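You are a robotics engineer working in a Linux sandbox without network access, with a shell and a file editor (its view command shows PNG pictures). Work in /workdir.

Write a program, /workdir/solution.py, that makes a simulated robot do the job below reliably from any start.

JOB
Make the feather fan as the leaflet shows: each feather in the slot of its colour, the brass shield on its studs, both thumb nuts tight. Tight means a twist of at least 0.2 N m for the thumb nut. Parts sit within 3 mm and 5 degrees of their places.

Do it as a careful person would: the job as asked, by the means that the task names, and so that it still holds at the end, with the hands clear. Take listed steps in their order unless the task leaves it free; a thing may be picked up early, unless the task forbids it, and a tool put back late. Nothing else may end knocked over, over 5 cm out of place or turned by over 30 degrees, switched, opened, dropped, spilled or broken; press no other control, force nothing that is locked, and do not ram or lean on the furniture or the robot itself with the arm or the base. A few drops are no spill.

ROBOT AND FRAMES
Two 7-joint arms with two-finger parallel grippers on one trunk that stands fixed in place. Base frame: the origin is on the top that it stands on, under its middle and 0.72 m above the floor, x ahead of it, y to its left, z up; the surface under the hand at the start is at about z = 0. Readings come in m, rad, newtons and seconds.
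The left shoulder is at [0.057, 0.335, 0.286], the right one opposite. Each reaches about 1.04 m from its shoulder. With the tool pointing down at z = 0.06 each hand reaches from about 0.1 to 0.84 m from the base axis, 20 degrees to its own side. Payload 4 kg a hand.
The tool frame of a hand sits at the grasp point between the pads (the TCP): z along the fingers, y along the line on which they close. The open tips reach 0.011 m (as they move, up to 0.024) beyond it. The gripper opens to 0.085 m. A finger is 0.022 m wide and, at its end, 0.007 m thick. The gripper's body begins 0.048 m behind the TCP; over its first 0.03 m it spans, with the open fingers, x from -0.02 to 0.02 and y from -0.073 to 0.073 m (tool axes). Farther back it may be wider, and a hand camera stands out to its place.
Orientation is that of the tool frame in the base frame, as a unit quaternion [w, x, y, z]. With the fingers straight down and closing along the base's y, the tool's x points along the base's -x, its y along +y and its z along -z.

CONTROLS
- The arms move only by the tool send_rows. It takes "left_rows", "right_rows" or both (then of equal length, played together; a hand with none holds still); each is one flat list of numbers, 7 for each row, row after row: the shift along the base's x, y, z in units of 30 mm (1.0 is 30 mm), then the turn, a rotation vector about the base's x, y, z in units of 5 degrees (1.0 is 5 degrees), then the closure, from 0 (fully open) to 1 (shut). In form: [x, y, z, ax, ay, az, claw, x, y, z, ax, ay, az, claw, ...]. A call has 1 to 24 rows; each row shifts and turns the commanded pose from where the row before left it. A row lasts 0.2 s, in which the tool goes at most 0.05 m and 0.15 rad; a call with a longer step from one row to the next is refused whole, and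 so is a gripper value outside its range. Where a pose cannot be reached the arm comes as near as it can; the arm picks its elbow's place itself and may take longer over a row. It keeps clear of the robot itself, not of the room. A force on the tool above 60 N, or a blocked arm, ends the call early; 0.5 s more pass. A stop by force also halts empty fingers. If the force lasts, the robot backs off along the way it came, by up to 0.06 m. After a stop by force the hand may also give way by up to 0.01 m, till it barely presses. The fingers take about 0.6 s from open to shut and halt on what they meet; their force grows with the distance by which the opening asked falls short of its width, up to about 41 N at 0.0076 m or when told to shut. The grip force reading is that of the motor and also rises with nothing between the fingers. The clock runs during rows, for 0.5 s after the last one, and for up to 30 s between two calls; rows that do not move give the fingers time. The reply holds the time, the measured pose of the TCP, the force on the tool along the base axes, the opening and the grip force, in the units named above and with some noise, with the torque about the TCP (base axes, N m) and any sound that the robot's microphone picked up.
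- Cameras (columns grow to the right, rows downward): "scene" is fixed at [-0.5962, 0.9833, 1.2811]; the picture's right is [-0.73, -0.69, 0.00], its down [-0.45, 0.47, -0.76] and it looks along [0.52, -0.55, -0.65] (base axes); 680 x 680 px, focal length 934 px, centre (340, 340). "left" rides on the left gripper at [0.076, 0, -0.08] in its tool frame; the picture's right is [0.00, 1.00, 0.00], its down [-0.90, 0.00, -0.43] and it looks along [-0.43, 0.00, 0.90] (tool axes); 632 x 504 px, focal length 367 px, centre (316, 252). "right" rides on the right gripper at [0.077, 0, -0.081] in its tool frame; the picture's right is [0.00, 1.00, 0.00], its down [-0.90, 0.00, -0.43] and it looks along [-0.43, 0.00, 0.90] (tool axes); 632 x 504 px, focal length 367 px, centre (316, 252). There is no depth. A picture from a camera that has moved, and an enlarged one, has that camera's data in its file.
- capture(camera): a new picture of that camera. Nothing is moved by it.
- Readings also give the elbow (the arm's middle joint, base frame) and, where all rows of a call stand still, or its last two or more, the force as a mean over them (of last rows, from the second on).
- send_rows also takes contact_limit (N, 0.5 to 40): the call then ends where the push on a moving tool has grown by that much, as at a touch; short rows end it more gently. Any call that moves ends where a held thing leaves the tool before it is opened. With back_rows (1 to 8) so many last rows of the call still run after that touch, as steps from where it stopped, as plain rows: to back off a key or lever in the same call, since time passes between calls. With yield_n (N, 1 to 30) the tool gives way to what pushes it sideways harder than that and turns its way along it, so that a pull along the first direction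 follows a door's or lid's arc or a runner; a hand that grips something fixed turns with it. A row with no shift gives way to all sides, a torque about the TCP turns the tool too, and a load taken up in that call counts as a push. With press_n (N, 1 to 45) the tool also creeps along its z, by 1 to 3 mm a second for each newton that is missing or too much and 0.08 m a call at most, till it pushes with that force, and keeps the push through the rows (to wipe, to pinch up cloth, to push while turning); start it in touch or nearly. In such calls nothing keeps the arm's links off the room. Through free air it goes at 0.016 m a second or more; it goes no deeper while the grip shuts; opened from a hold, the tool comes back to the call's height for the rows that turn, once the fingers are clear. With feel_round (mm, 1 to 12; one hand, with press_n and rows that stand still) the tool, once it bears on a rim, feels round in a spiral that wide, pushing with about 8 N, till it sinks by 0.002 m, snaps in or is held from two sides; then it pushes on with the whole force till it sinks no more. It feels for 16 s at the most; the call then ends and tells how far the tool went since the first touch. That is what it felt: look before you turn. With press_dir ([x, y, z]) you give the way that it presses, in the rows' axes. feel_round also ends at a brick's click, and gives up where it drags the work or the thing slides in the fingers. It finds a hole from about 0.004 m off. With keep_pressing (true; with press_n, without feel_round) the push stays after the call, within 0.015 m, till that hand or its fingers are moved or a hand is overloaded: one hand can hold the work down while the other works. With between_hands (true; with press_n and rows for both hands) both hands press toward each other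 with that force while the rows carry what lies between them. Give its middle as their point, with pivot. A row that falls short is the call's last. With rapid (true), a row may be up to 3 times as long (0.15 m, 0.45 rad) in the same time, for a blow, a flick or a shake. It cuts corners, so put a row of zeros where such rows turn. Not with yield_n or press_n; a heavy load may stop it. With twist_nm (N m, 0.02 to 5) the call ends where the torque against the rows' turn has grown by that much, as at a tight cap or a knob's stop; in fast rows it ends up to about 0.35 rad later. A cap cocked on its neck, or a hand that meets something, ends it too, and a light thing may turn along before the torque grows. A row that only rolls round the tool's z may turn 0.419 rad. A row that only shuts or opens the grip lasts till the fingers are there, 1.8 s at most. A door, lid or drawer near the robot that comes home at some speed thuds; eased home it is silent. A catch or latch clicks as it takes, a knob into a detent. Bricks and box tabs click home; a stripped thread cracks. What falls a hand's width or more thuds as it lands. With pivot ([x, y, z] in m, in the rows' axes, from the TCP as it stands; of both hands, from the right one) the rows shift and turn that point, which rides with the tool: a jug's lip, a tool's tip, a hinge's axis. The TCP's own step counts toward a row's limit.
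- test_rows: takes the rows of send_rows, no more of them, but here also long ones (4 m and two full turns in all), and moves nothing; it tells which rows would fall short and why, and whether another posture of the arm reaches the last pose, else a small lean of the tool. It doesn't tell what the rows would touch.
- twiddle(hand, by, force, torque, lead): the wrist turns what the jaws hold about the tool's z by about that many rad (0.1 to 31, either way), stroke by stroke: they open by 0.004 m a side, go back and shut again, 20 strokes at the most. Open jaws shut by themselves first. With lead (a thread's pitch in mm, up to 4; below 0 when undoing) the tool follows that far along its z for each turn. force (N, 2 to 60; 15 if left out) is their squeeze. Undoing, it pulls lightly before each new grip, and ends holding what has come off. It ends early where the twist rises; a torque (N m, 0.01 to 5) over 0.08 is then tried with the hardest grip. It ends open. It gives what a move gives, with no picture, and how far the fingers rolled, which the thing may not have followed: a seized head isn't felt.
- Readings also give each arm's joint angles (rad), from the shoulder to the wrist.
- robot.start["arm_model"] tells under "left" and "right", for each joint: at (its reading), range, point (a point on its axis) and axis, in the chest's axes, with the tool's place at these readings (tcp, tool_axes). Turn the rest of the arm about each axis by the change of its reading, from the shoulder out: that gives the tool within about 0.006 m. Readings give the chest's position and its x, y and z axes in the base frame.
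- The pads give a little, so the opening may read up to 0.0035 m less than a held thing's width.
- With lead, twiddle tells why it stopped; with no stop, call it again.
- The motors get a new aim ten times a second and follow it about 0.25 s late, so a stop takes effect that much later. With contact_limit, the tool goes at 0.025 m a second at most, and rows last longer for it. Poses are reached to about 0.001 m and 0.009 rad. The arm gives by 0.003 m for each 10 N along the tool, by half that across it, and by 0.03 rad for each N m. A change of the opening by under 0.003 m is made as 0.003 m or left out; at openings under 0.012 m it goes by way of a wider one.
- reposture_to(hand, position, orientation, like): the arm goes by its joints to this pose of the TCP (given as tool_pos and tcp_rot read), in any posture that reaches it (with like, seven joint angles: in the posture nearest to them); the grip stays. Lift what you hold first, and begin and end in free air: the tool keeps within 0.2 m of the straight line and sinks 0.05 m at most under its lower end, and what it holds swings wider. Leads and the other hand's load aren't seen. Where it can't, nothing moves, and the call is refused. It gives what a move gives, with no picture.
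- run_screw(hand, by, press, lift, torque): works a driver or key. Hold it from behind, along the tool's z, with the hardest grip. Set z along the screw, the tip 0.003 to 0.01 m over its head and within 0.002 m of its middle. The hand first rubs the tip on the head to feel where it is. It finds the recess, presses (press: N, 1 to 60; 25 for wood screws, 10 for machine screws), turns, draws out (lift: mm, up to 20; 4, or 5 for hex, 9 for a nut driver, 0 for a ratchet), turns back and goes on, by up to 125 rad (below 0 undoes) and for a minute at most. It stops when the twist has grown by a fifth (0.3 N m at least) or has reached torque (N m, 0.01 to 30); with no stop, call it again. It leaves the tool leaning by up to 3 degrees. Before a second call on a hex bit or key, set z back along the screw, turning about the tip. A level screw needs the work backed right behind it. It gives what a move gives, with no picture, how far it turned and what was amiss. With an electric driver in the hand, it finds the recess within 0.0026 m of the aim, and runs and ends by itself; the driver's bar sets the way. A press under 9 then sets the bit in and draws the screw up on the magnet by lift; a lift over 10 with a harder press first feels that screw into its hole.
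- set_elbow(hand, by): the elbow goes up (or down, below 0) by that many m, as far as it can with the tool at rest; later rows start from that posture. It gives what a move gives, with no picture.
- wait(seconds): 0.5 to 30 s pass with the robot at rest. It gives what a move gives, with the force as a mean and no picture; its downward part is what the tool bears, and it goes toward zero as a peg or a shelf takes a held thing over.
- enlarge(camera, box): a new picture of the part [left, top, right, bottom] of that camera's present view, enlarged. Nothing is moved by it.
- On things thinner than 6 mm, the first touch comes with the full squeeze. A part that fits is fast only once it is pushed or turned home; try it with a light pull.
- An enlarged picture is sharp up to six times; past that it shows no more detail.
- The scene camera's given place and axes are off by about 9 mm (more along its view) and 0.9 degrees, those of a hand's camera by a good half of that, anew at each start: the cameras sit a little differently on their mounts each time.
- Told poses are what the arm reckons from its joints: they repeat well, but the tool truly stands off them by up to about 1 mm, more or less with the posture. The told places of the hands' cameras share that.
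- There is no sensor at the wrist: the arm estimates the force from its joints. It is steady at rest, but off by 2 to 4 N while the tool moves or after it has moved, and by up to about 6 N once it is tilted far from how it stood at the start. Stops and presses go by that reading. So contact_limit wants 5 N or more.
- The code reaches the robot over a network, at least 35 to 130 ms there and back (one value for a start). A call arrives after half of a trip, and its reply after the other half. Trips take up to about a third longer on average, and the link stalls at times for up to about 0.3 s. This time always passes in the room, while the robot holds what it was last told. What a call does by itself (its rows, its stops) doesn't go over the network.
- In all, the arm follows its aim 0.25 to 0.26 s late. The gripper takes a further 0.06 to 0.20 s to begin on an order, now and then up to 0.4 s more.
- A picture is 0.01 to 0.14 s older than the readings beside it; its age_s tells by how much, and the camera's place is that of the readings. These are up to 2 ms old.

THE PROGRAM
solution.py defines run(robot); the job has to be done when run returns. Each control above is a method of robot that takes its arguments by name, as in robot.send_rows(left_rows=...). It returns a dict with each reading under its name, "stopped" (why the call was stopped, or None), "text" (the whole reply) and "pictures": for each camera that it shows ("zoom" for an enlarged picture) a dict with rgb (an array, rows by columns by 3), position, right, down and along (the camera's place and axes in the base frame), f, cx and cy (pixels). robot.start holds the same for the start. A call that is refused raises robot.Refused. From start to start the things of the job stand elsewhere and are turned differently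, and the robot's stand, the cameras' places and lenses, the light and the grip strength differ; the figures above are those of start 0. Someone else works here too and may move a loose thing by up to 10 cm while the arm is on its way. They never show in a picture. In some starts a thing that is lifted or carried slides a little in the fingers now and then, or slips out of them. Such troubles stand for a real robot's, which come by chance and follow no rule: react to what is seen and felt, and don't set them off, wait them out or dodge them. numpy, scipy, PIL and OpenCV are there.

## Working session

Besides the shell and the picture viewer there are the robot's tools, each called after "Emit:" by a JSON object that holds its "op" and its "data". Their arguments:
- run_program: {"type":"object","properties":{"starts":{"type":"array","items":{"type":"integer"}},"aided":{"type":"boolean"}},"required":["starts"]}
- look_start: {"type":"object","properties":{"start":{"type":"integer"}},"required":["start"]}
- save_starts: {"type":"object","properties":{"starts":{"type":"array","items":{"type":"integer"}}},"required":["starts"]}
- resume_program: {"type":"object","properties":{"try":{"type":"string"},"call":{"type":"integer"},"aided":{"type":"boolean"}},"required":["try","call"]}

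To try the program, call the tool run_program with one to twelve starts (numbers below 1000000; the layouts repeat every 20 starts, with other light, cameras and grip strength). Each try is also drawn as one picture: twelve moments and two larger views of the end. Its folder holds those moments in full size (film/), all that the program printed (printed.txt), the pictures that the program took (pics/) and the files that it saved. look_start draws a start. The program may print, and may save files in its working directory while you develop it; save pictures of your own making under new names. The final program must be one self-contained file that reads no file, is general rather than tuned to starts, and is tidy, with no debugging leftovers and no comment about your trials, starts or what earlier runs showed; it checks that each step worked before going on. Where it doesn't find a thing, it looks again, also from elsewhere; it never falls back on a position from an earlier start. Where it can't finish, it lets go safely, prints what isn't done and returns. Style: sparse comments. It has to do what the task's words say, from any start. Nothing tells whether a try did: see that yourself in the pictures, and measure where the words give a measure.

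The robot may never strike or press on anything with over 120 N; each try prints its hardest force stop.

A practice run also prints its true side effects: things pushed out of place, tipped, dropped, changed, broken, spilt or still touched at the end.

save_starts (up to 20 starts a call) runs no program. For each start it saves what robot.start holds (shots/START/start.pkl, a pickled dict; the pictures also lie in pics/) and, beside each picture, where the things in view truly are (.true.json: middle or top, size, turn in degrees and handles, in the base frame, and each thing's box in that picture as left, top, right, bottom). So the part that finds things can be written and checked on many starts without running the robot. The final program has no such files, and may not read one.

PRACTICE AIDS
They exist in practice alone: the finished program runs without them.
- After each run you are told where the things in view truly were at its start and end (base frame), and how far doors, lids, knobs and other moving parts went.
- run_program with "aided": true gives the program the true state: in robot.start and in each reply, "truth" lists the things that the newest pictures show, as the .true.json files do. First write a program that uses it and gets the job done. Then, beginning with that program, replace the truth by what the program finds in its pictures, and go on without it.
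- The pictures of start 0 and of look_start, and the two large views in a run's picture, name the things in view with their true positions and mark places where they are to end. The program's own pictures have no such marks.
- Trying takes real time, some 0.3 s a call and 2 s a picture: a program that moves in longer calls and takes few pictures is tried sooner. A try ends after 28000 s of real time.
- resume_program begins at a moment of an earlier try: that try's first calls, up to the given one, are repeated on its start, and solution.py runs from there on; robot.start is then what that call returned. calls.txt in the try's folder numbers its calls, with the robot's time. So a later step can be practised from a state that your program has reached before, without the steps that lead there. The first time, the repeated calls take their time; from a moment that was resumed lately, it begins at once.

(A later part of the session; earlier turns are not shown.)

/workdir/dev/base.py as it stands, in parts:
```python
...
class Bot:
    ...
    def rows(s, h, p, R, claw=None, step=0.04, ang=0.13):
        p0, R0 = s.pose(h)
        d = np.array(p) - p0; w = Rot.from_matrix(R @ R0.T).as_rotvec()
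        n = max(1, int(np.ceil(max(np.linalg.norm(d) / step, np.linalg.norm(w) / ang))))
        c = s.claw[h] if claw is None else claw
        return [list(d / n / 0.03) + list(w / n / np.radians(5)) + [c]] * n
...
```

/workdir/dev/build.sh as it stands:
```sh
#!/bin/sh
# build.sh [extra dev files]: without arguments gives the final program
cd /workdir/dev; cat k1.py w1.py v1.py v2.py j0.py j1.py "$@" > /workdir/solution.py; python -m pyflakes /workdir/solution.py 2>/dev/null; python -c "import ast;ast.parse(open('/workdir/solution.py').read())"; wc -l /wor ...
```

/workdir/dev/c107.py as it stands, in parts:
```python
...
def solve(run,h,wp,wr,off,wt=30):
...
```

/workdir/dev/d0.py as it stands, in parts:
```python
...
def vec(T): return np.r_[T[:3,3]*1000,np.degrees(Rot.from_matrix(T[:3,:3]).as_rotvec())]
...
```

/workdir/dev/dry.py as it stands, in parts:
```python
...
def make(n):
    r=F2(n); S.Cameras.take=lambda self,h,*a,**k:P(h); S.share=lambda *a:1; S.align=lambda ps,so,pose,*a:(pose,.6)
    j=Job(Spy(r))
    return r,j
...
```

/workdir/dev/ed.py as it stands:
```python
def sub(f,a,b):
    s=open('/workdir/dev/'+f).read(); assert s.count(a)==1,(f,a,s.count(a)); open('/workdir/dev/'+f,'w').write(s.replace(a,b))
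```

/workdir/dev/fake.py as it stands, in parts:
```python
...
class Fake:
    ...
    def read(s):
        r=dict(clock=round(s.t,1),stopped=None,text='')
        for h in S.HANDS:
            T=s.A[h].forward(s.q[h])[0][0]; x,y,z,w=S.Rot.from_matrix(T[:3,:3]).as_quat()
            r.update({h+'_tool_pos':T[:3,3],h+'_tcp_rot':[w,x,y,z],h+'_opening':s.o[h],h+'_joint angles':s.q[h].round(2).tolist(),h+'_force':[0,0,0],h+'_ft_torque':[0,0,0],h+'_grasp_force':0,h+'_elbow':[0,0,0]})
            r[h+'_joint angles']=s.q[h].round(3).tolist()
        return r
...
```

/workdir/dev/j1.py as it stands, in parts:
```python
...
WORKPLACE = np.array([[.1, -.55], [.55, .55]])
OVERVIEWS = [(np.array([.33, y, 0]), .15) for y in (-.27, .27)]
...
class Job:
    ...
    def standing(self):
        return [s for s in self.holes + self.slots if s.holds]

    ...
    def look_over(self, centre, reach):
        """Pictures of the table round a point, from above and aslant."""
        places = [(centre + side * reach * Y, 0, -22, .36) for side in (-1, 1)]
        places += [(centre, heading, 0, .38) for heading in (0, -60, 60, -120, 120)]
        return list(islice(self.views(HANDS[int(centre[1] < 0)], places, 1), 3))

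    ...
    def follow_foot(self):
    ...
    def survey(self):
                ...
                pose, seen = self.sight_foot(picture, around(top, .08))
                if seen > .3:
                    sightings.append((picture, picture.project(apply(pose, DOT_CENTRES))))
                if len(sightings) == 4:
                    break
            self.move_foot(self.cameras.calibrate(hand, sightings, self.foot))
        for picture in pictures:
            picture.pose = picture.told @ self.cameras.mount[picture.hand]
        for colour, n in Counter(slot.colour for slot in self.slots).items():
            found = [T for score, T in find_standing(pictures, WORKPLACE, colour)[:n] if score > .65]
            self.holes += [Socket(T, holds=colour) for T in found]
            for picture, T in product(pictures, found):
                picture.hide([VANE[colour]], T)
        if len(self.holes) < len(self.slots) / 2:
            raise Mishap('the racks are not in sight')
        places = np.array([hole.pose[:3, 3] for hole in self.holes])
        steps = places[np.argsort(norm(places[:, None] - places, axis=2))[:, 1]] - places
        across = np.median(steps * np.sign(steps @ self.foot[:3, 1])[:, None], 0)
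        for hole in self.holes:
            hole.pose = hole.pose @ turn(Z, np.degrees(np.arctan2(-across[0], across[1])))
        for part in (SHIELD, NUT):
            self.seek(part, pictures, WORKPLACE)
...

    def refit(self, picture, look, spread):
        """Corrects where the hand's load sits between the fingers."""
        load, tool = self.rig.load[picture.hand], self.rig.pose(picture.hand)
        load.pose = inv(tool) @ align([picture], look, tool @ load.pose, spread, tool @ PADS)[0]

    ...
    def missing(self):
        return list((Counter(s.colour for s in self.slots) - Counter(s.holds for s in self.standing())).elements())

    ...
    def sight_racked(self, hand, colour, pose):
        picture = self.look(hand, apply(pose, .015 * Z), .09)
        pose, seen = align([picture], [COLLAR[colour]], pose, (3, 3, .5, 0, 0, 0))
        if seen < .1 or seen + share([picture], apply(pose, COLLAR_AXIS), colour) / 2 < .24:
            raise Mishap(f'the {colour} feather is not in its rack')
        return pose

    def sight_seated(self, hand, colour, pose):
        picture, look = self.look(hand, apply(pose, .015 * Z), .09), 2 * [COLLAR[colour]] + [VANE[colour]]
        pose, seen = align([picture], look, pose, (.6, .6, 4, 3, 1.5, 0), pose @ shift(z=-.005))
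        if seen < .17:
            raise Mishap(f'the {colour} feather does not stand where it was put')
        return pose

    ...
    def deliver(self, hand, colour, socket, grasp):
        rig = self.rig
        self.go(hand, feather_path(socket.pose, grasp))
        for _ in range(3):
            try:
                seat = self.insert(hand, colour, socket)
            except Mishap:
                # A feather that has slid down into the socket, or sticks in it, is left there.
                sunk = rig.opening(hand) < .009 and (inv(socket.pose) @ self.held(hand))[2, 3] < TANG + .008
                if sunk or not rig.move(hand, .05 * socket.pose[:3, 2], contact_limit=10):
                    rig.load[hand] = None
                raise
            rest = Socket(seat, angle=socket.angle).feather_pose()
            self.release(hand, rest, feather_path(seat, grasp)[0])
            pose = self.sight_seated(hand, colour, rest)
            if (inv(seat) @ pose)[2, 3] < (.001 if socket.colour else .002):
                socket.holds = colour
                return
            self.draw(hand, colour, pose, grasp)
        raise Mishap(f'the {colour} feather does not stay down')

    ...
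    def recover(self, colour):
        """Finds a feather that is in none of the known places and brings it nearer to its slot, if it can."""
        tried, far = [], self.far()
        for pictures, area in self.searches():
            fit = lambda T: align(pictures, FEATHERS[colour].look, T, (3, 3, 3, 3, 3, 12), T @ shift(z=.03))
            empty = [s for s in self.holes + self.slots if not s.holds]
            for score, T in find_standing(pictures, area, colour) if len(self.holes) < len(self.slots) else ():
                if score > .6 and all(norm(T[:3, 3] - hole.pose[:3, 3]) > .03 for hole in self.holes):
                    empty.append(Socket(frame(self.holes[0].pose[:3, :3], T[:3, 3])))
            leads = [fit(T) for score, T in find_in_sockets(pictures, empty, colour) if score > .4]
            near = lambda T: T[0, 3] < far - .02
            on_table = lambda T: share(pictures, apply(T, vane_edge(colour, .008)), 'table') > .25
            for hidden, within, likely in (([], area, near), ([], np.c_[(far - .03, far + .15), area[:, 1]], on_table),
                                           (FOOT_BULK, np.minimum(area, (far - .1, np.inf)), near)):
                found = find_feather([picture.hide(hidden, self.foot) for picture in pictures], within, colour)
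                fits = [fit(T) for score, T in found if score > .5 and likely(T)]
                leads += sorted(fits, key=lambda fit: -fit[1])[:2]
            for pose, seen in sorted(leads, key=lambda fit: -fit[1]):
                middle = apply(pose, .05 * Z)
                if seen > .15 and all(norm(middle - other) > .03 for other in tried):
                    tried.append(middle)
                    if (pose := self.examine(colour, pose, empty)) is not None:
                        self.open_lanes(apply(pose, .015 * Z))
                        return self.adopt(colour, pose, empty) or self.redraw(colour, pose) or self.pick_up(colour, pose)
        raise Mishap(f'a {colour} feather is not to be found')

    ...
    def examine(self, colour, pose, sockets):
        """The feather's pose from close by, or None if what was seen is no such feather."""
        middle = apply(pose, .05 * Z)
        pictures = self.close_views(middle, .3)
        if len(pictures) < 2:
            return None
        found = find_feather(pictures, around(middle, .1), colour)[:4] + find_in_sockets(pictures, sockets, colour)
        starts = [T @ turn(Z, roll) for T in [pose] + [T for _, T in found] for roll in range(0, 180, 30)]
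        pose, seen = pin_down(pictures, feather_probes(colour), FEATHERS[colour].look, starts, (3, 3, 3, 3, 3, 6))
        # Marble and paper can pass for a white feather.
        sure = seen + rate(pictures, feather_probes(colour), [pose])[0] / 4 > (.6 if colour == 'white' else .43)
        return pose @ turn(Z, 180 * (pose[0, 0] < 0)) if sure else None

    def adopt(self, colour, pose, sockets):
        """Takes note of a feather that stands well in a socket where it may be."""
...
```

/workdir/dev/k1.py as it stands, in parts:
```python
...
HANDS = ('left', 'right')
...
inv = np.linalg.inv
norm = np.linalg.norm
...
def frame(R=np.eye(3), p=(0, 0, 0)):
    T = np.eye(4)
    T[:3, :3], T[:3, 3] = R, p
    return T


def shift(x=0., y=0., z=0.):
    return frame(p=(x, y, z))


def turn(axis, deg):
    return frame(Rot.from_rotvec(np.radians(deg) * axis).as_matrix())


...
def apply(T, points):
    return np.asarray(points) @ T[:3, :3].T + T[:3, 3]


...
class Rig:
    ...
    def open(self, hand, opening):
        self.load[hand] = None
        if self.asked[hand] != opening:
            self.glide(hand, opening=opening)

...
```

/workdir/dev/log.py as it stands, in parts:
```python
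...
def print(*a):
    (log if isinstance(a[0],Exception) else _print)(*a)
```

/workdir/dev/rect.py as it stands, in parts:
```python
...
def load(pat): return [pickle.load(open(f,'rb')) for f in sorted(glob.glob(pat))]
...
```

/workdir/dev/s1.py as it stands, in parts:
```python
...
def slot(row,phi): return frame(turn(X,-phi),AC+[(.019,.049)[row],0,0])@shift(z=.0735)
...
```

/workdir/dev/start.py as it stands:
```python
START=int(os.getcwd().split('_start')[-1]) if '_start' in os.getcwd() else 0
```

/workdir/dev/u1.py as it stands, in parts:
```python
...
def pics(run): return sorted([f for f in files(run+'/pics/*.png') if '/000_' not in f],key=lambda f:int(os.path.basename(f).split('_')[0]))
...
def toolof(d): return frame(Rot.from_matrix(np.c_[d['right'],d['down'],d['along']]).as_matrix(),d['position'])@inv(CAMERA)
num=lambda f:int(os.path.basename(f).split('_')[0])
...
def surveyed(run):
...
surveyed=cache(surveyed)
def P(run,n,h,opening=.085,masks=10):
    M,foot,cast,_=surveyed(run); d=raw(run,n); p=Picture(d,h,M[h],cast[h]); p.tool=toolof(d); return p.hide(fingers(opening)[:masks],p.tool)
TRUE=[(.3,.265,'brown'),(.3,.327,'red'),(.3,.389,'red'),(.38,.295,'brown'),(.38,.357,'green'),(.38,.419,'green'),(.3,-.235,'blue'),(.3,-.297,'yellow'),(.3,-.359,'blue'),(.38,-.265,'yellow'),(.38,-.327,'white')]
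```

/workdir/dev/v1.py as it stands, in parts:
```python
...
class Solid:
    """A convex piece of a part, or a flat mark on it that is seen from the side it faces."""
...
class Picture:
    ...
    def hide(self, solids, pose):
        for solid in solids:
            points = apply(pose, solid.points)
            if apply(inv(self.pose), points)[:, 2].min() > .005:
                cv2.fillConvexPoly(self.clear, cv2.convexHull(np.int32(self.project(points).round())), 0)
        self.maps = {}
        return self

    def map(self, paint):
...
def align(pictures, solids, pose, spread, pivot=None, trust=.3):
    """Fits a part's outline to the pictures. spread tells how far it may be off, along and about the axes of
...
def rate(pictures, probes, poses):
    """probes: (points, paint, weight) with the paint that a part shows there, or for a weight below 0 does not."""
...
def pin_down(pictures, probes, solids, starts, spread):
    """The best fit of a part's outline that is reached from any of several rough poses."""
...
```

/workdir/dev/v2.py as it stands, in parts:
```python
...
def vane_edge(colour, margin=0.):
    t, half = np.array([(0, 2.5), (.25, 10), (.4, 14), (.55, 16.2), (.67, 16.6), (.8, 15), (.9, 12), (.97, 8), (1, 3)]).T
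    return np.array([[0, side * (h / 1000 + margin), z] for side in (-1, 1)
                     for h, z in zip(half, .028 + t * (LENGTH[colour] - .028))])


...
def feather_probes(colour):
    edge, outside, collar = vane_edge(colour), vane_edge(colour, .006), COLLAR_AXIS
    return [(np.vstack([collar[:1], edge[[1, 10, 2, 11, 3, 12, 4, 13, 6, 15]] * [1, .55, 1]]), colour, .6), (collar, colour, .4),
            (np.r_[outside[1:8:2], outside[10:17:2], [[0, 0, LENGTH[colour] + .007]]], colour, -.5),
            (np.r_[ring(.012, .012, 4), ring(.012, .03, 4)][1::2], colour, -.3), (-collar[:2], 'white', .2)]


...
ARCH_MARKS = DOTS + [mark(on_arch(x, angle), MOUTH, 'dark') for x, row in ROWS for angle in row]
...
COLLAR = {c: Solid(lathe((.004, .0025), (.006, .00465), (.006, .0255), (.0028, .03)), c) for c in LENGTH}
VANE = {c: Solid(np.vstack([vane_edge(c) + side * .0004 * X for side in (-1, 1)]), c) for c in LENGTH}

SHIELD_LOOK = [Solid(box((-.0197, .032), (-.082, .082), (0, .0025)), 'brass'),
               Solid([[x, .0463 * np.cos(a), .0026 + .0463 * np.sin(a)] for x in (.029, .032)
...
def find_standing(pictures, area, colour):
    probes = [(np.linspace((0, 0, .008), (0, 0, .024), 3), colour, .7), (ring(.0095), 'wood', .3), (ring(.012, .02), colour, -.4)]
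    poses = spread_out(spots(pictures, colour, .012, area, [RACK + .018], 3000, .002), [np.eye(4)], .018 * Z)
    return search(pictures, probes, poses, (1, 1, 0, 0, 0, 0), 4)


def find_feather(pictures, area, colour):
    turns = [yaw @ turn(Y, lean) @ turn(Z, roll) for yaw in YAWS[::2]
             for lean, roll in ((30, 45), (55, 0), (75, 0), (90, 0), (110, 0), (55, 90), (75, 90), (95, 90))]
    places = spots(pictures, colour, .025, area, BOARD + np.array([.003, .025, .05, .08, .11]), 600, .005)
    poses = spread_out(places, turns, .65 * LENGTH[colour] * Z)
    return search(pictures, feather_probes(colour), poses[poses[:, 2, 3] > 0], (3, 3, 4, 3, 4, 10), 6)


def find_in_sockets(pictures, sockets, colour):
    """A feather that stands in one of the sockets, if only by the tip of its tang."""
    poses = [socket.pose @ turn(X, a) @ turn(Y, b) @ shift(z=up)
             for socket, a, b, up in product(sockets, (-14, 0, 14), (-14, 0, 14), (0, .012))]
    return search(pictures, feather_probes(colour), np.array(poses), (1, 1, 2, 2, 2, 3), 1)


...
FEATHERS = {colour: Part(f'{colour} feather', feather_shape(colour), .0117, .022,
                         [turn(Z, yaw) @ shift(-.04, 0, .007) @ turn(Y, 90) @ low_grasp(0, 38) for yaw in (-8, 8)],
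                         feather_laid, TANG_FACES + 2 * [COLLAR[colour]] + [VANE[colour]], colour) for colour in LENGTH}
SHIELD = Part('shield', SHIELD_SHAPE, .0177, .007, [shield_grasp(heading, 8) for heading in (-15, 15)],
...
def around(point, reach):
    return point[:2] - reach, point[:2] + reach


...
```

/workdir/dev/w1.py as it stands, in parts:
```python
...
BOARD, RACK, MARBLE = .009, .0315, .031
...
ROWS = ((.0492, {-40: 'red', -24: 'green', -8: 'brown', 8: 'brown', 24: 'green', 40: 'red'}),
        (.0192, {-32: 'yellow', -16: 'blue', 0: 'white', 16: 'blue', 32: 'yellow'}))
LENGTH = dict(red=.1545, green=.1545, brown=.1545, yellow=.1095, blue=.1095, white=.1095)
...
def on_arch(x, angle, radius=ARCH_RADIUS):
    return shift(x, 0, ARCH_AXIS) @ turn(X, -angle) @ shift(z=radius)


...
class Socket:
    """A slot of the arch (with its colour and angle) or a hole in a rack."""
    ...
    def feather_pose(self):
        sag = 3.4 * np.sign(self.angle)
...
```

View /workdir/pics/m.png

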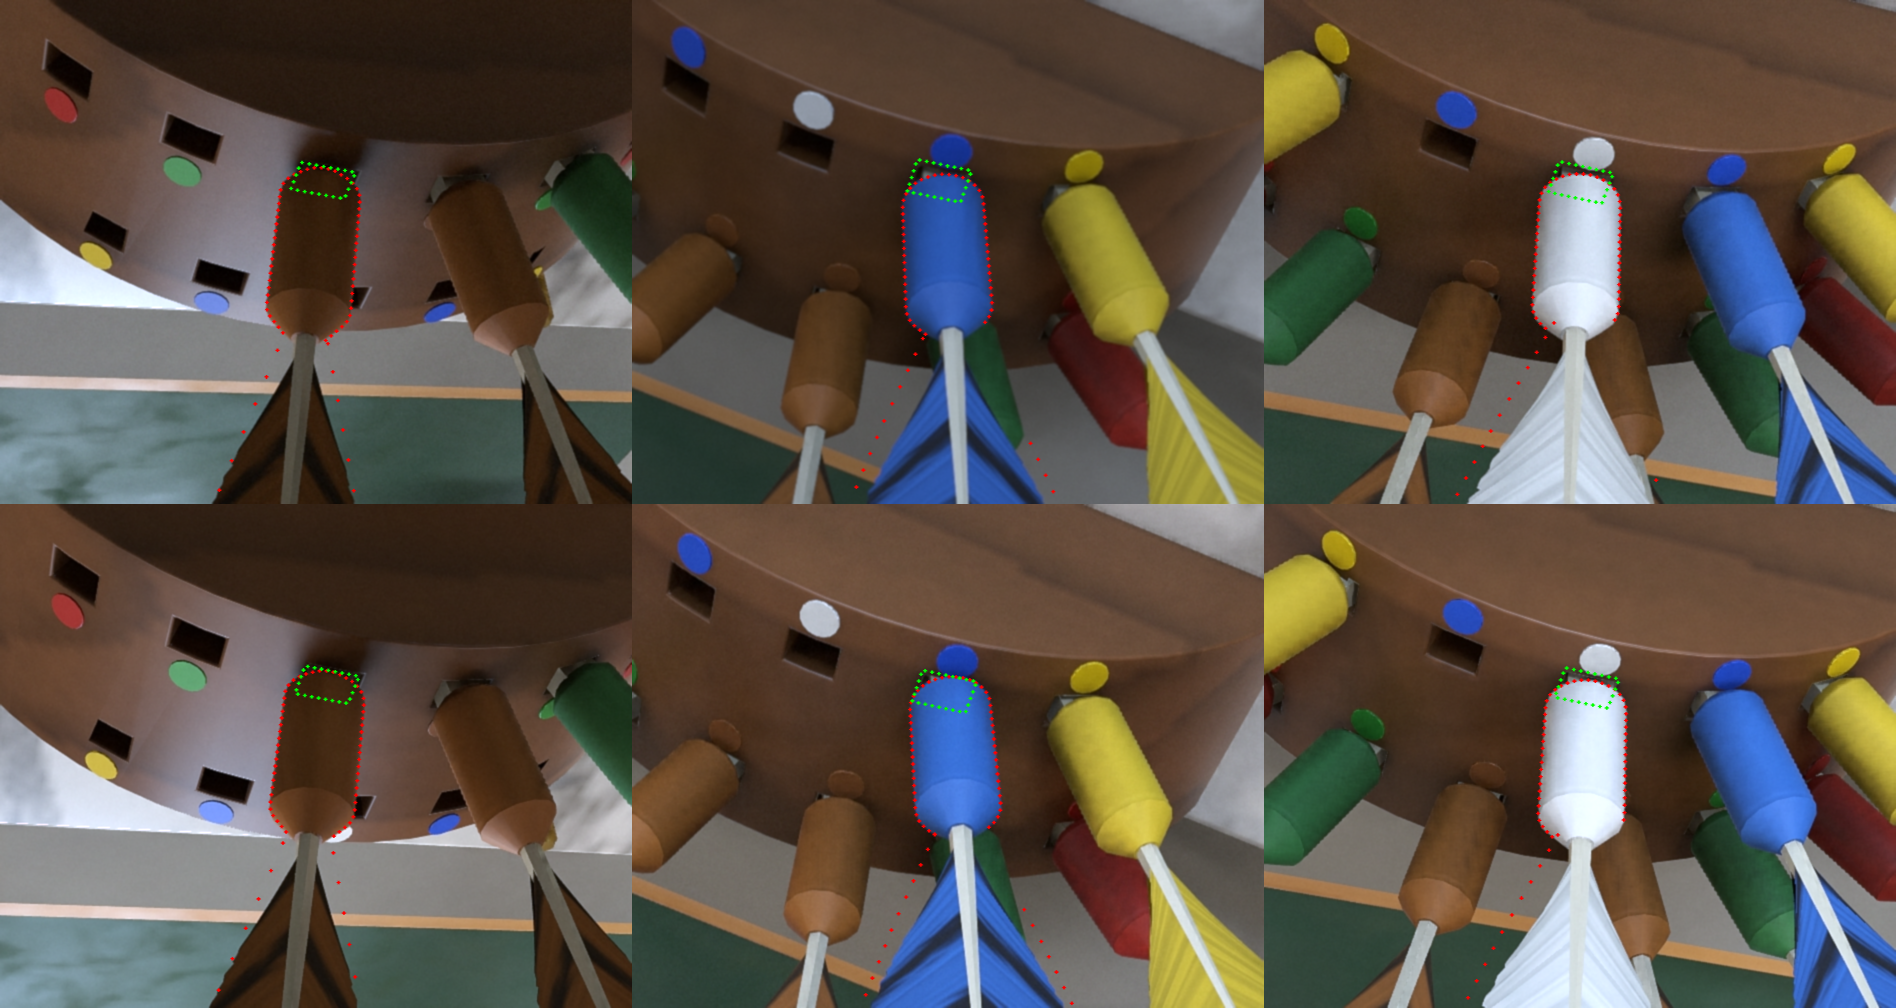

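```bash
cd /workdir/dev; cat > c126.py <<'E'
exec(open('/workdir/dev/u1.py').read())
from collections import defaultdict
R=defaultdict(list)
def vane2(c):
    e=vane_edge(c); e[[0,9],1]*=.4; e[[0,9],2]=.032
    return Solid(np.vstack([e+side*.0004*X for side in (-1,1)]),c)
for s in (236,237,238,239,240,241,242,243,244,246,247):
  for run,b,h,c,ang,seat,others in load('/tmp/seat%d.pkl'%s):
    p=P(run,b,h,.017)
    for k,T in others: p.hide([COLLAR[k],VANE[k]],T)
    rest=Socket(seat,angle=ang).feather_pose(); row=[]
    for look in (2*[COLLAR[c]]+[VANE[c]],2*[COLLAR[c]],2*[COLLAR[c]]+[vane2(c)]):
        pose,s2=align([p],look,rest,(.6,.6,4,3,1.5,0),rest@shift(z=-.005)); row+=[vec(inv(seat)@pose)[2]]
    row+=[vec(inv(seat)@pose)[0]]
    p.hide([COLLAR[c],VANE[c]],pose); foot=seat@inv(on_arch(.0492 if LENGTH[c]>.12 else .0192,ang))
    f2,_=align([p],ARCH_MARKS,foot,(1,1,.6,0,0,0)); seat2=f2@inv(foot)@seat
    p=P(run,b,h,.017)
    for k,T in others: p.hide([COLLAR[k],VANE[k]],T)
    rest=Socket(seat2,angle=ang).feather_pose(); pose,s2=align([p],2*[COLLAR[c]]+[VANE[c]],rest,(.6,.6,4,3,1.5,0),rest@shift(z=-.005)); row+=[vec(inv(seat2)@pose)[2],*vec(inv(seat)@seat2)[:3]]
    R[c,ang].append(row)
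for k,v in R.items(): v=np.array(v); print(k,len(v),'mean',v.mean(0).round(2),'sd',v.std(0).round(2))
E
python c126.py
```

```text
('red', -40) 11 mean [-1.22 -1.23 -1.32  0.11 -1.25  0.01  0.06  0.03] sd [0.29 0.3  0.28 0.36 0.29 0.15 0.23 0.15]
('green', -24) 11 mean [-1.72 -1.66 -1.6  -0.05 -1.69  0.13  0.04  0.08] sd [0.38 0.42 0.44 0.09 0.41 0.26 0.2  0.19]
('brown', -8) 11 mean [-1.68 -1.65 -1.58 -0.05 -1.54  0.15 -0.06 -0.07] sd [0.3  0.32 0.32 0.16 0.2  0.23 0.14 0.21]
('brown', 8) 11 mean [-1.76 -1.75 -1.74 -0.2  -1.67  0.04 -0.12 -0.06] sd [0.23 0.24 0.25 0.33 0.23 0.32 0.17 0.19]
('green', 24) 10 mean [-1.36 -1.31 -1.34  0.24 -1.43  0.02  0.04  0.09] sd [0.32 0.32 0.36 0.29 0.46 0.25 0.39 0.3 ]
('red', 40) 11 mean [-1.72 -1.7  -1.65  0.03 -1.49  0.09 -0.08 -0.15] sd [0.46 0.48 0.45 0.31 0.5  0.32 0.21 0.13]
('yellow', 32) 11 mean [-0.65 -0.62 -0.61  0.08 -0.57  0.08 -0.07 -0.11] sd [0.3  0.31 0.3  0.26 0.21 0.31 0.17 0.08]
('blue', 16) 11 mean [-0.06 -0.04 -0.03 -0.44 -0.06 -0.14  0.04  0.09] sd [0.42 0.36 0.36 0.28 0.41 0.28 0.11 0.15]
('yellow', -32) 11 mean [-0.53 -0.52 -0.51  0.17 -0.63  0.   -0.03  0.08] sd [0.23 0.25 0.24 0.19 0.12 0.11 0.24 0.17]
('white', 0) 14 mean [ 0.59  0.62  0.61 -0.73  0.69 -0.08 -0.03 -0.04] sd [0.32 0.35 0.32 0.21 0.26 0.15 0.15 0.09]
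('blue', -16) 11 mean [-0.09 -0.09 -0.11 -0.29 -0.12  0.02 -0.17  0.04] sd [0.34 0.34 0.32 0.2  0.3  0.29 0.19 0.3 ]
```

```bash
cd /workdir/dev; python - <<'E'
from ed import sub
sub('j1.py','''        for colour, n in Counter(slot.colour for slot in self.slots).items():
            found = [T for score, T in find_standing(pictures, WORKPLACE, colour)[:n] if score > .65]
            self.holes += [Socket(T, holds=colour) for T in found]
            for picture, T in product(pictures, found):
                picture.hide([VANE[colour]], T)
''','''        self.sight_racks(pictures)
        for centre, _ in OVERVIEWS[::-1]:
            if self.missing():
                pictures += self.look_over(centre + .06 * X, .06)
                self.sight_racks(pictures)
''')
sub('j1.py','''    def refit(self, picture, look, spread):''','''    def sight_racks(self, pictures):
        for colour, n in Counter(self.missing()).items():
            found = self.new_holes(pictures, WORKPLACE, colour, .75)[:n]
            self.holes += [Socket(T, holds=colour) for T in found]
            for picture, T in product(pictures, found):
                picture.hide([VANE[colour]], T)

    def new_holes(self, pictures, area, colour, least):
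        return [T for score, T in find_standing(pictures, area, colour)
                if score > least and all(norm((T - hole.pose)[:3, 3]) > .03 for hole in self.holes)]

    def refit(self, picture, look, spread):''')
sub('j1.py','''            for score, T in find_standing(pictures, area, colour) if len(self.holes) < len(self.slots) else ():
                if score > .6 and all(norm(T[:3, 3] - hole.pose[:3, 3]) > .03 for hole in self.holes):
                    empty.append(Socket(frame(self.holes[0].pose[:3, :3], T[:3, 3])))
''','''            if len(self.holes) < len(self.slots):
                empty += [Socket(frame(self.holes[0].pose[:3, :3], T[:3, 3])) for T in self.new_holes(pictures, area, colour, .55)]
''')
sub('j1.py','''            if (inv(seat) @ pose)[2, 3] < (.001 if socket.colour else .002):
                socket.holds = colour
                return
''','''            if (inv(seat) @ pose)[2, 3] < (.001 if socket in self.rows[0] else .0019):
                socket.holds = colour
                if socket.colour and norm((seat - socket.pose)[:3, 3]) > .005:
                    self.follow_foot()
                return
''')
E
cat > c127.py <<'E'
"""tool headings at the nut pictures"""
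exec(open('/workdir/dev/u1.py').read())
for s in range(236,248):
    run='043_start%d'%s; o=[]
    for f in pics(run)[-34:]:
        T=toolof(json.load(open(f[:-3]+'json')))
        if 'zoom' in f and T[0,3]<.275 and T[2,3]<.14 and T[2,2]<-.9: o.append('%d(%d,%d)%d'%(num(f),T[0,3]*1000,T[1,3]*1000,np.degrees(np.arctan2(-T[0,1],T[1,1]))))
    print(s,*o)
E
python c127.py
```

```text
236 395(221,-230)-29 397(206,-289)-29 436(238,216)14 438(211,268)14 445(259,14)39 450(259,14)39 452(259,14)39 473(259,14)40 494(259,14)39 515(259,14)39 536(259,14)39 557(259,14)40 562(233,281)59 564(214,336)59 570(259,150)39 575(260,150)39 577(260,150)39 598(259,151)39 619(260,150)39 640(259,150)39 660(260,150)40 681(259,150)39
237 386(221,-233)-29 388(207,-290)-30 415(238,215)14 417(210,266)14 423(258,11)39 428(259,13)40 430(259,13)40 451(259,12)39 473(259,13)39 494(258,12)40 515(259,12)39 519(233,280)59 521(212,336)59 527(258,148)39 532(259,148)39 534(259,148)39 555(258,148)40 576(258,148)39 597(258,148)40 616(258,148)39
238 546(219,-233)-29 548(205,-289)-30 574(232,279)59 576(212,336)60 583(257,11)40 588(257,11)39 590(257,13)39 611(258,12)40 632(258,12)39 653(257,12)39 672(258,12)39 676(236,214)14 678(211,267)14 684(257,147)39 690(259,148)40 692(259,148)40 713(258,149)39 733(258,149)39 754(259,148)39 775(259,148)39
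239 409(219,-230)-30 411(204,-288)-30 436(237,215)14 438(211,268)15 444(257,13)39 450(257,14)40 452(257,13)40 473(257,13)39 494(257,13)39 515(257,13)39 536(257,13)39 557(258,13)39 561(232,280)59 563(212,337)60 570(257,150)39 575(258,150)39 577(258,150)39 598(258,150)39 619(259,150)40 639(259,150)39 660(259,149)39 681(258,150)39
240 381(220,-232)-30 409(232,278)59 411(212,336)59 418(258,12)40 424(258,13)40 426(258,13)39 447(258,13)39 468(259,13)39 489(258,13)39 506(259,13)39 510(237,214)15 512(210,267)15 518(258,148)39 523(259,149)39 526(259,149)39 547(259,149)40 568(259,149)39 588(258,149)39 605(258,149)39
241 386(218,-232)-30 388(205,-288)-29 414(237,215)15 416(210,267)14 422(257,12)40 428(257,13)40 430(257,13)40 452(257,13)40 473(257,13)40 494(256,13)40 511(256,13)40 515(232,280)60 517(211,335)60 523(256,149)40 528(258,149)40 530(258,149)40 551(258,149)40 572(258,149)40 593(258,148)39 612(257,149)40
242 784(219,-229)-30 786(204,-287)-29 812(234,281)59 814(213,337)59 821(259,14)40 827(260,14)39 829(260,14)39 850(259,14)39 870(259,15)39 891(259,14)39 911(259,14)39 929(260,13)39 933(238,217)15 935(212,270)15 942(259,150)39 947(260,151)39 949(260,151)39 969(261,151)39 990(261,151)39 1010(260,151)39 1030(260,151)39 1051(260,150)39
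243 416(220,-229)-29 418(206,-288)-29 444(242,218)-15 446(215,271)-15 453(258,15)40 459(259,15)40 461(259,15)40 482(259,14)40 504(259,14)40 525(259,14)40 544(258,15)40 548(233,283)60 550(212,338)59 556(259,151)40 561(260,152)40 563(260,152)40 584(260,152)39 605(260,152)40 626(260,152)40 645(260,152)39
244 427(221,-231)-30 429(206,-288)-30 455(242,217)-14 457(216,271)-14 464(260,14)39 469(261,15)39 471(261,15)39 493(261,15)39 514(261,15)39 535(260,15)39 556(260,15)39 560(236,285)-14 562(217,342)-15 568(260,151)39 573(259,152)39 575(260,152)39 596(260,152)39 617(260,152)39 638(260,152)39 657(260,152)39
245 680(223,-220)-30 682(209,-279)-29 707(240,227)30 709(213,277)30 715(261,23)39 720(261,23)40 722(260,24)39 743(260,23)39 764(261,24)39 784(261,23)39 803(260,23)40 807(235,292)59 809(215,348)60 815(261,159)40 820(260,160)39 822(260,160)39 843(260,160)39 863(261,160)39 884(260,160)40 902(260,159)39
246 394(221,-231)-29 396(205,-289)-30 421(239,216)15 423(212,268)15 441(236,284)-15 443(215,340)-14 450(260,14)40 457(251,10)40 459(259,14)40 480(259,13)39 501(259,14)39 522(258,14)39 539(259,14)40 554(239,197)-14 556(208,248)-14 562(260,150)40 567(260,151)40 569(260,150)40 590(260,151)40 611(260,151)40 632(260,150)39 648(260,151)39
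247 406(220,-232)-29 435(233,278)59 437(213,335)59 444(258,12)39 450(259,13)39 452(259,13)39 473(258,13)39 494(259,13)39 515(259,13)39 532(259,13)39 536(238,213)14 538(212,267)15 544(259,148)39 549(260,149)39 551(260,149)39 572(259,149)39 593(260,150)39 614(260,149)39 631(260,150)39
```

```bash
cd /workdir/dev; cat > c128.py <<'E'
"""all close-view triples of a run, scored for each colour"""
exec(open('/workdir/dev/u1.py').read())
out=[]
for s in map(int,sys.argv[1:]):
    run='043_start%d'%s; fs=[f for f in pics(run) if num(f)>52]; groups=[]
    for f in fs:
        d=json.load(open(f[:-3]+'json')); T=toolof(d)
        ok='zoom' in f and T[2,3]>.2 and 560<d['f']<1000 and T[2,2]<-.9
        if ok and groups and groups[-1] and len(groups[-1])<3: groups[-1].append((num(f),d))
        else: groups.append([(num(f),d)] if ok else [])
    for g in groups:
        if len(g)<3: continue
        A=sum(np.eye(3)-np.outer(d['along'],d['along']) for _,d in g); b=sum((np.eye(3)-np.outer(d['along'],d['along']))@d['position'] for _,d in g); m=np.linalg.solve(A,b)
        h=HANDS[int(m[1]<0)]; ps=[P(run,n,h) for n,_ in g]
        for colour in {238:['blue'],242:['green'] if g[0][0]<520 else ['blue','white'],245:['blue'] if g[0][0]<450 else ['white']}[s]:
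            found=find_feather(ps,around(m,.1),colour)[:4]
            st=[T for _,T in found]+([shift(.38,.419,RACK)] if s==242 and g[0][0]<200 else [])
            if not st: continue
            pose,seen=pin_down(ps,feather_probes(colour),FEATHERS[colour].look,[T@turn(Z,r) for T in st for r in range(0,180,30)],(3,3,3,3,3,6))
            r=rate(ps,feather_probes(colour),[pose])[0]
            print(s,[n for n,_ in g],(m*1000).round(),colour,(pose[:3,3]*1000).round(),pose[:3,2].round(2),'seen %.2f rate %.2f sum %.2f'%(seen,r,seen+r/4),flush=True)
            out.append((run,[n for n,_ in g],h,colour,pose,seen+r/4))
pickle.dump(out,open('/tmp/ex%s.pkl'%sys.argv[1],'wb'))
E
(python c128.py 238 245 > /tmp/a.txt 2>&1 &) ; timeout 560 python c128.py 242; cat /tmp/a.txt
```

```text
242 [74, 76, 81] [420. 425.  46.] green [380. 420.  31.] [ 0. -0.  1.] seen 0.30 rate 0.61 sum 0.46
242 [84, 86, 89] [391. 409.  84.] green [381. 418.  31.] [-0.    0.01  1.  ] seen 0.30 rate 0.56 sum 0.44
242 [140, 142, 146] [406. 407.  68.] green [380. 420.  30.] [-0. -0.  1.] seen 0.32 rate 0.58 sum 0.46
242 [191, 194, 196] [389. 421.  76.] green [381. 420.  32.] [-0.01  0.    1.  ] seen 0.30 rate 0.60 sum 0.46
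242 [222, 224, 227] [ 324. -127.   13.] green [ 364. -158.   18.] [-0.81  0.58 -0.04] seen 0.46 rate 1.13 sum 0.75
242 [251, 253, 256] [ 302. -132.   12.] green [ 351. -132.   16.] [-1.   -0.02 -0.03] seen 0.47 rate 1.12 sum 0.75
242 [284, 286, 288] [ 399. -104.   14.] green [ 370. -146.   16.] [ 0.57  0.82 -0.04] seen 0.46 rate 1.13 sum 0.74
242 [310, 312, 315] [ 340. -113.   14.] green [ 390. -113.   17.] [-1.   -0.01 -0.04] seen 0.47 rate 1.12 sum 0.75
242 [440, 443, 446] [341. -89.  20.] green [390. -94.  16.] [-1.   -0.   -0.03] seen 0.48 rate 1.12 sum 0.76
242 [565, 567, 571] [427. -64.  15.] blue [ 390. -100.   17.] [ 0.71  0.7  -0.05] seen 0.45 rate 1.16 sum 0.74
242 [565, 567, 571] [427. -64.  15.] white [ 515. -174.    9.] [0.06 0.99 0.1 ] seen 0.29 rate 0.80 sum 0.49
242 [701, 703, 706] [ 252. -116.   13.] white [ 285. -155.   17.] [-0.64  0.77 -0.04] seen 0.51 rate 1.20 sum 0.81
238 [251, 254, 258] [465. 243.  14.] blue [422. 220.  18.] [ 0.88  0.47 -0.08] seen 0.49 rate 1.19 sum 0.79
238 [289, 292, 295] [ 357. -162.   13.] blue [ 408. -163.   17.] [-1.    0.04 -0.06] seen 0.49 rate 1.19 sum 0.79
238 [378, 380, 382] [ 327. -427.   23.] blue [ 307. -381.   35.] [ 0.39 -0.91 -0.11] seen 0.48 rate 0.62 sum 0.63
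238 [405, 408, 410] [ 373. -149.   15.] blue [ 348. -105.   17.] [ 0.53 -0.84 -0.04] seen 0.48 rate 1.20 sum 0.78
245 [305, 307, 310] [ 378. -253.   32.] blue [ 335. -225.   33.] [ 0.84 -0.55  0.01] seen 0.49 rate 1.16 sum 0.78
245 [339, 341, 344] [ 266. -168.   14.] blue [ 214. -168.   17.] [ 1.   -0.   -0.04] seen 0.50 rate 1.19 sum 0.80
245 [376, 378, 380] [ 407. -111.   14.] blue [433. -69.  18.] [-0.53 -0.85 -0.05] seen 0.42 rate 0.99 sum 0.66
245 [564, 566, 568] [ 325. -145.   13.] white [ 374. -145.   18.] [-1.   -0.02 -0.06] seen 0.49 rate 1.20 sum 0.79
```

```bash
cd /workdir/dev; python - <<'E'
from ed import sub
sub('v2.py','''for side in (-1, 1)]), c) for c in LENGTH}
''','''for side in (-1, 1)]), c) for c in LENGTH}
ABOVE_TANG = {c: 2 * [COLLAR[c]] + [VANE[c]] for c in LENGTH}
''')
sub('v2.py','TANG_FACES + 2 * [COLLAR[colour]] + [VANE[colour]], colour)','TANG_FACES + ABOVE_TANG[colour], colour)')
sub('j1.py','''        picture, look = self.look(hand, apply(pose, .015 * Z), .09), 2 * [COLLAR[colour]] + [VANE[colour]]
        pose, seen = align([picture], look, pose,''','''        picture = self.look(hand, apply(pose, .015 * Z), .09)
        pose, seen = align([picture], ABOVE_TANG[colour], pose,''')
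sub('j1.py','''        # Marble and paper can pass for a white feather.
''','''        if any(norm((pose - socket.pose)[:3, 3]) < .012 for socket in sockets):
            pose, seen = align(pictures, ABOVE_TANG[colour], pose, (1, 1, 2, 1, 1, 3))
        # Marble and paper can pass for a white feather.
''')
E
cat > c129.py <<'E'
exec(open('/workdir/dev/u1.py').read())
run='043_start242'; J=Job.__new__(Job)
J.holes=[Socket(shift(x,y,RACK),holds=c) for x,y,c in TRUE]; foot=surveyed(run)[1]
J.slots=[Socket(foot@on_arch(x,a),c,a) for x,row in ROWS for a,c in row.items()]
def L(n):
    p=P(run,n,'left')
    for s in J.standing(): p.hide([COLLAR[s.holds],VANE[s.holds]],s.feather_pose())
    return p
_rate=rate
for k,colour in ((5,'green'),(4,'green'),(3,'brown'),(5,'brown'),(5,'yellow'),(5,'white')):
  hole=J.holes[k]; was=hole.holds
  for ns in ((74,76,81),(140,142,146)):
    hole.holds=None; ps=[L(n) for n in ns]; J.close_views=lambda *a:ps
    pose=J.examine(colour,hole.pose@shift(.002,-.002),[hole])
    print(k,colour,ns,None if pose is None else (vec(pose),round(align(ps,ABOVE_TANG[colour],pose,(1,1,2,1,1,3))[1],2),rate(ps,feather_probes(colour),[pose]),J.adopt(colour,pose,[hole])),flush=True)
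  hole.holds=was
E
timeout 560 python c129.py
```

```text
5 green (74, 76, 81) (array([379.794, 418.782,  30.718,  -0.213,   0.153,  -0.274]), np.float32(0.32), array([0.604]), True)
5 green (140, 142, 146) (array([380.445, 419.638,  30.304,   0.002,  -0.003,   0.513]), np.float32(0.34), array([0.58]), True)
4 green (74, 76, 81) (array([380.119, 356.842,  30.573,   0.089,  -0.024,  -0.727]), np.float32(0.3), array([0.72]), True)
4 green (140, 142, 146) (array([380.522, 357.032,  29.777,  -0.35 ,  -0.056,   1.474]), np.float32(0.32), array([0.698]), True)
3 brown (74, 76, 81) (array([380.312, 293.911,  30.344,  -2.623,  -0.517, -42.589]), np.float32(0.4), array([0.5]), False)
3 brown (140, 142, 146) (array([380.573, 295.174,  31.655,   0.324,  -0.232,  -0.195]), np.float32(0.41), array([0.58]), True)
5 brown (74, 76, 81) None
5 brown (140, 142, 146) None
5 yellow (74, 76, 81) None
5 yellow (140, 142, 146) None
5 white (74, 76, 81) None
5 white (140, 142, 146) None
```

```bash
cd /workdir/dev; python - <<'E'
from ed import sub
sub('j1.py','''        if any(norm((pose - socket.pose)[:3, 3]) < .012 for socket in sockets):
            pose, seen = align(pictures, ABOVE_TANG[colour], pose, (1, 1, 2, 1, 1, 3))
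        # Marble and paper can pass for a white feather.
        sure = seen + rate(pictures, feather_probes(colour), [pose])[0] / 4 > (.6 if colour == 'white' else .43)
''','''        stands = any(norm((pose - s.pose)[:3, 3]) < .008 and pose[:3, 2] @ s.pose[:3, 2] > .99 for s in sockets)
        # Marble and paper can pass for a white feather.
        least = .6 if colour == 'white' else .37 if stands else .43
        sure = seen + rate(pictures, feather_probes(colour), [pose])[0] / 4 > least
''')
E
cat > c130.py <<'E'
"""false 'standing' scores in empty sockets"""
exec(open('/workdir/dev/u1.py').read())
for run,ns,h,spots_ in (('043_start238',(251,254,258),'left',[shift(.38,.295,RACK),shift(.38,.357,RACK)]),('043_start245',(305,307,310),'right',[shift(.38,-.256,RACK),shift(.3,-.226,RACK)]),
    ('043_start242',(23,26,30),'left',[shift(.31,.085)@on_arch(x,a) for x,a in ((.0492,-8),(.0492,8),(.0492,24),(.0492,40))])):
    ps=[P(run,n,h) for n in ns]
    for T in spots_:
        o=[]
        for colour in ('red','green','brown','yellow','blue'):
            st=[T]+[t for _,t in find_in_sockets(ps,[Socket(T)],colour)]
            pose,seen=pin_down(ps,feather_probes(colour),FEATHERS[colour].look,[t@turn(Z,r) for t in st for r in (0,90)],(3,3,3,3,3,6))
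            stands=norm((pose-T)[:3,3])<.008 and pose[:3,2]@T[:3,2]>.99
            o.append('%s %.2f%s'%(colour,seen+rate(ps,feather_probes(colour),[pose])[0]/4,'*'*bool(stands)))
        print(run,vec(T)[:3],*o,flush=True)
E
timeout 560 python c130.py
```

```text
043_start238 [380.  295.   31.5] red 0.09 green 0.06 brown 0.16 yellow 0.07 blue 0.08
043_start238 [380.  357.   31.5] red 0.06 green 0.06 brown 0.17 yellow 0.08 blue 0.07*
043_start245 [ 380.  -256.    31.5] red 0.11 green 0.12 brown 0.15 yellow 0.14 blue 0.33*
043_start245 [ 300.  -226.    31.5] red 0.16 green 0.14 brown 0.15 yellow 0.16 blue 0.15
043_start242 [359.2    74.701  80.28 ] red 0.05 green 0.07 brown 0.23 yellow 0.08 blue 0.07
043_start242 [359.2    95.299  80.28 ] red 0.06 green 0.08 brown 0.17 yellow 0.07 blue 0.08
043_start242 [359.2   115.099  74.602] red 0.08 green 0.06 brown 0.17 yellow 0.09 blue 0.08
043_start242 [359.2   132.566  63.687] red 0.07 green 0.13 brown 0.19 yellow 0.12 blue 0.09
```

```bash
cd /workdir/dev; cat > c131.py <<'E'
"""the new rack sighting on stored pictures, and whether the second look's places can be reached"""
exec(open('/workdir/dev/u1.py').read())
for s in range(236,248):
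    run='043_start%d'%s; ps=[P(run,n,h) for n,h in surveyed(run)[3]]
    J=Job.__new__(Job); J.holes=[]; J.slots=[Socket(on_arch(x,a),c,a) for x,row in ROWS for a,c in row.items()]
    J.sight_racks(ps); print(s,len(J.holes),J.missing(),end=' ')
    if s==242:
        ps+=[P(run,n,'left') for n in (74,76)]; J.sight_racks(ps); print('->',len(J.holes),J.missing(),vec(J.holes[-1].pose),end='')
    print()
E
python c131.py; ./build.sh log.py start.py modes.py e24.py; cat > c132.py <<'E'
exec(open('/workdir/dev/dry.py').read().split("if __name__")[0])
for n in (0,1,2,3):
    r,j=make(n); [len(j.look_over(*o)) for o in OVERVIEWS]; t=r.t
    for c,_ in OVERVIEWS[::-1]: print(n,len(j.look_over(c+.06*X,.06)),round(r.t-t),S.vec(j.rig.pose(j.hand))[:3])
E
python c132.py
```

```text
236 10 ['green'] 
237 10 ['green'] 
238 10 ['green'] 
239 10 ['green'] 
240 10 ['green'] 
241 11 [] 
242 10 ['green'] -> 11 [] [379.664 421.689  31.5     0.      0.      0.   ]
243 10 ['green'] 
244 10 ['green'] 
245 10 ['green'] 
246 10 ['green'] 
247 11 [] 
1981 /workdir/solution.py
0 3 8 [302.2 270.  262.9]
0 3 42 [ 302.2 -270.   262.9]
1 3 8 [302.2 270.  262.9]
1 3 42 [ 302.2 -270.   262.9]
2 3 8 [302.2 270.  262.9]
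2 3 42 [ 302.2 -270.   262.9]
3 3 8 [302.2 270.  262.9]
3 3 42 [ 302.2 -270.   262.9]
```

```bash
cd /workdir/dev; timeout 500 python dry2.py natural | head -1; grep -c "MISHAP\|Traceback" /tmp/f/log.txt; ./build.sh; awk 'length>130' ../solution.py; cp ../solution.py old/solution_044.py; mkdir -p old/src044; cp k1.py w1.py v1.py v2.py j0.py j1.py old/src044/; md5sum ../solution.py
```

```text
The fan is finished.
0
1817 /workdir/solution.py
                empty += [Socket(frame(self.holes[0].pose[:3, :3], T[:3, 3])) for T in self.new_holes(pictures, area, colour, .55)]
066314c1416c216fd4a1912af56056d3  ../solution.py
```

```bash
cd /workdir/dev; python - <<'E'
from ed import sub
sub('j1.py','''                empty += [Socket(frame(self.holes[0].pose[:3, :3], T[:3, 3])) for T in self.new_holes(pictures, area, colour, .55)]
''','''                facing = self.holes[0].pose[:3, :3]
                empty += [Socket(frame(facing, T[:3, 3])) for T in self.new_holes(pictures, area, colour, .55)]
''')
E
./build.sh; cp ../solution.py old/solution_044.py; cp j1.py old/src044/; md5sum ../solution.py
```

```text
1818 /workdir/solution.py
425c61ffdc82b79ff528a180028d9110  ../solution.py
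```

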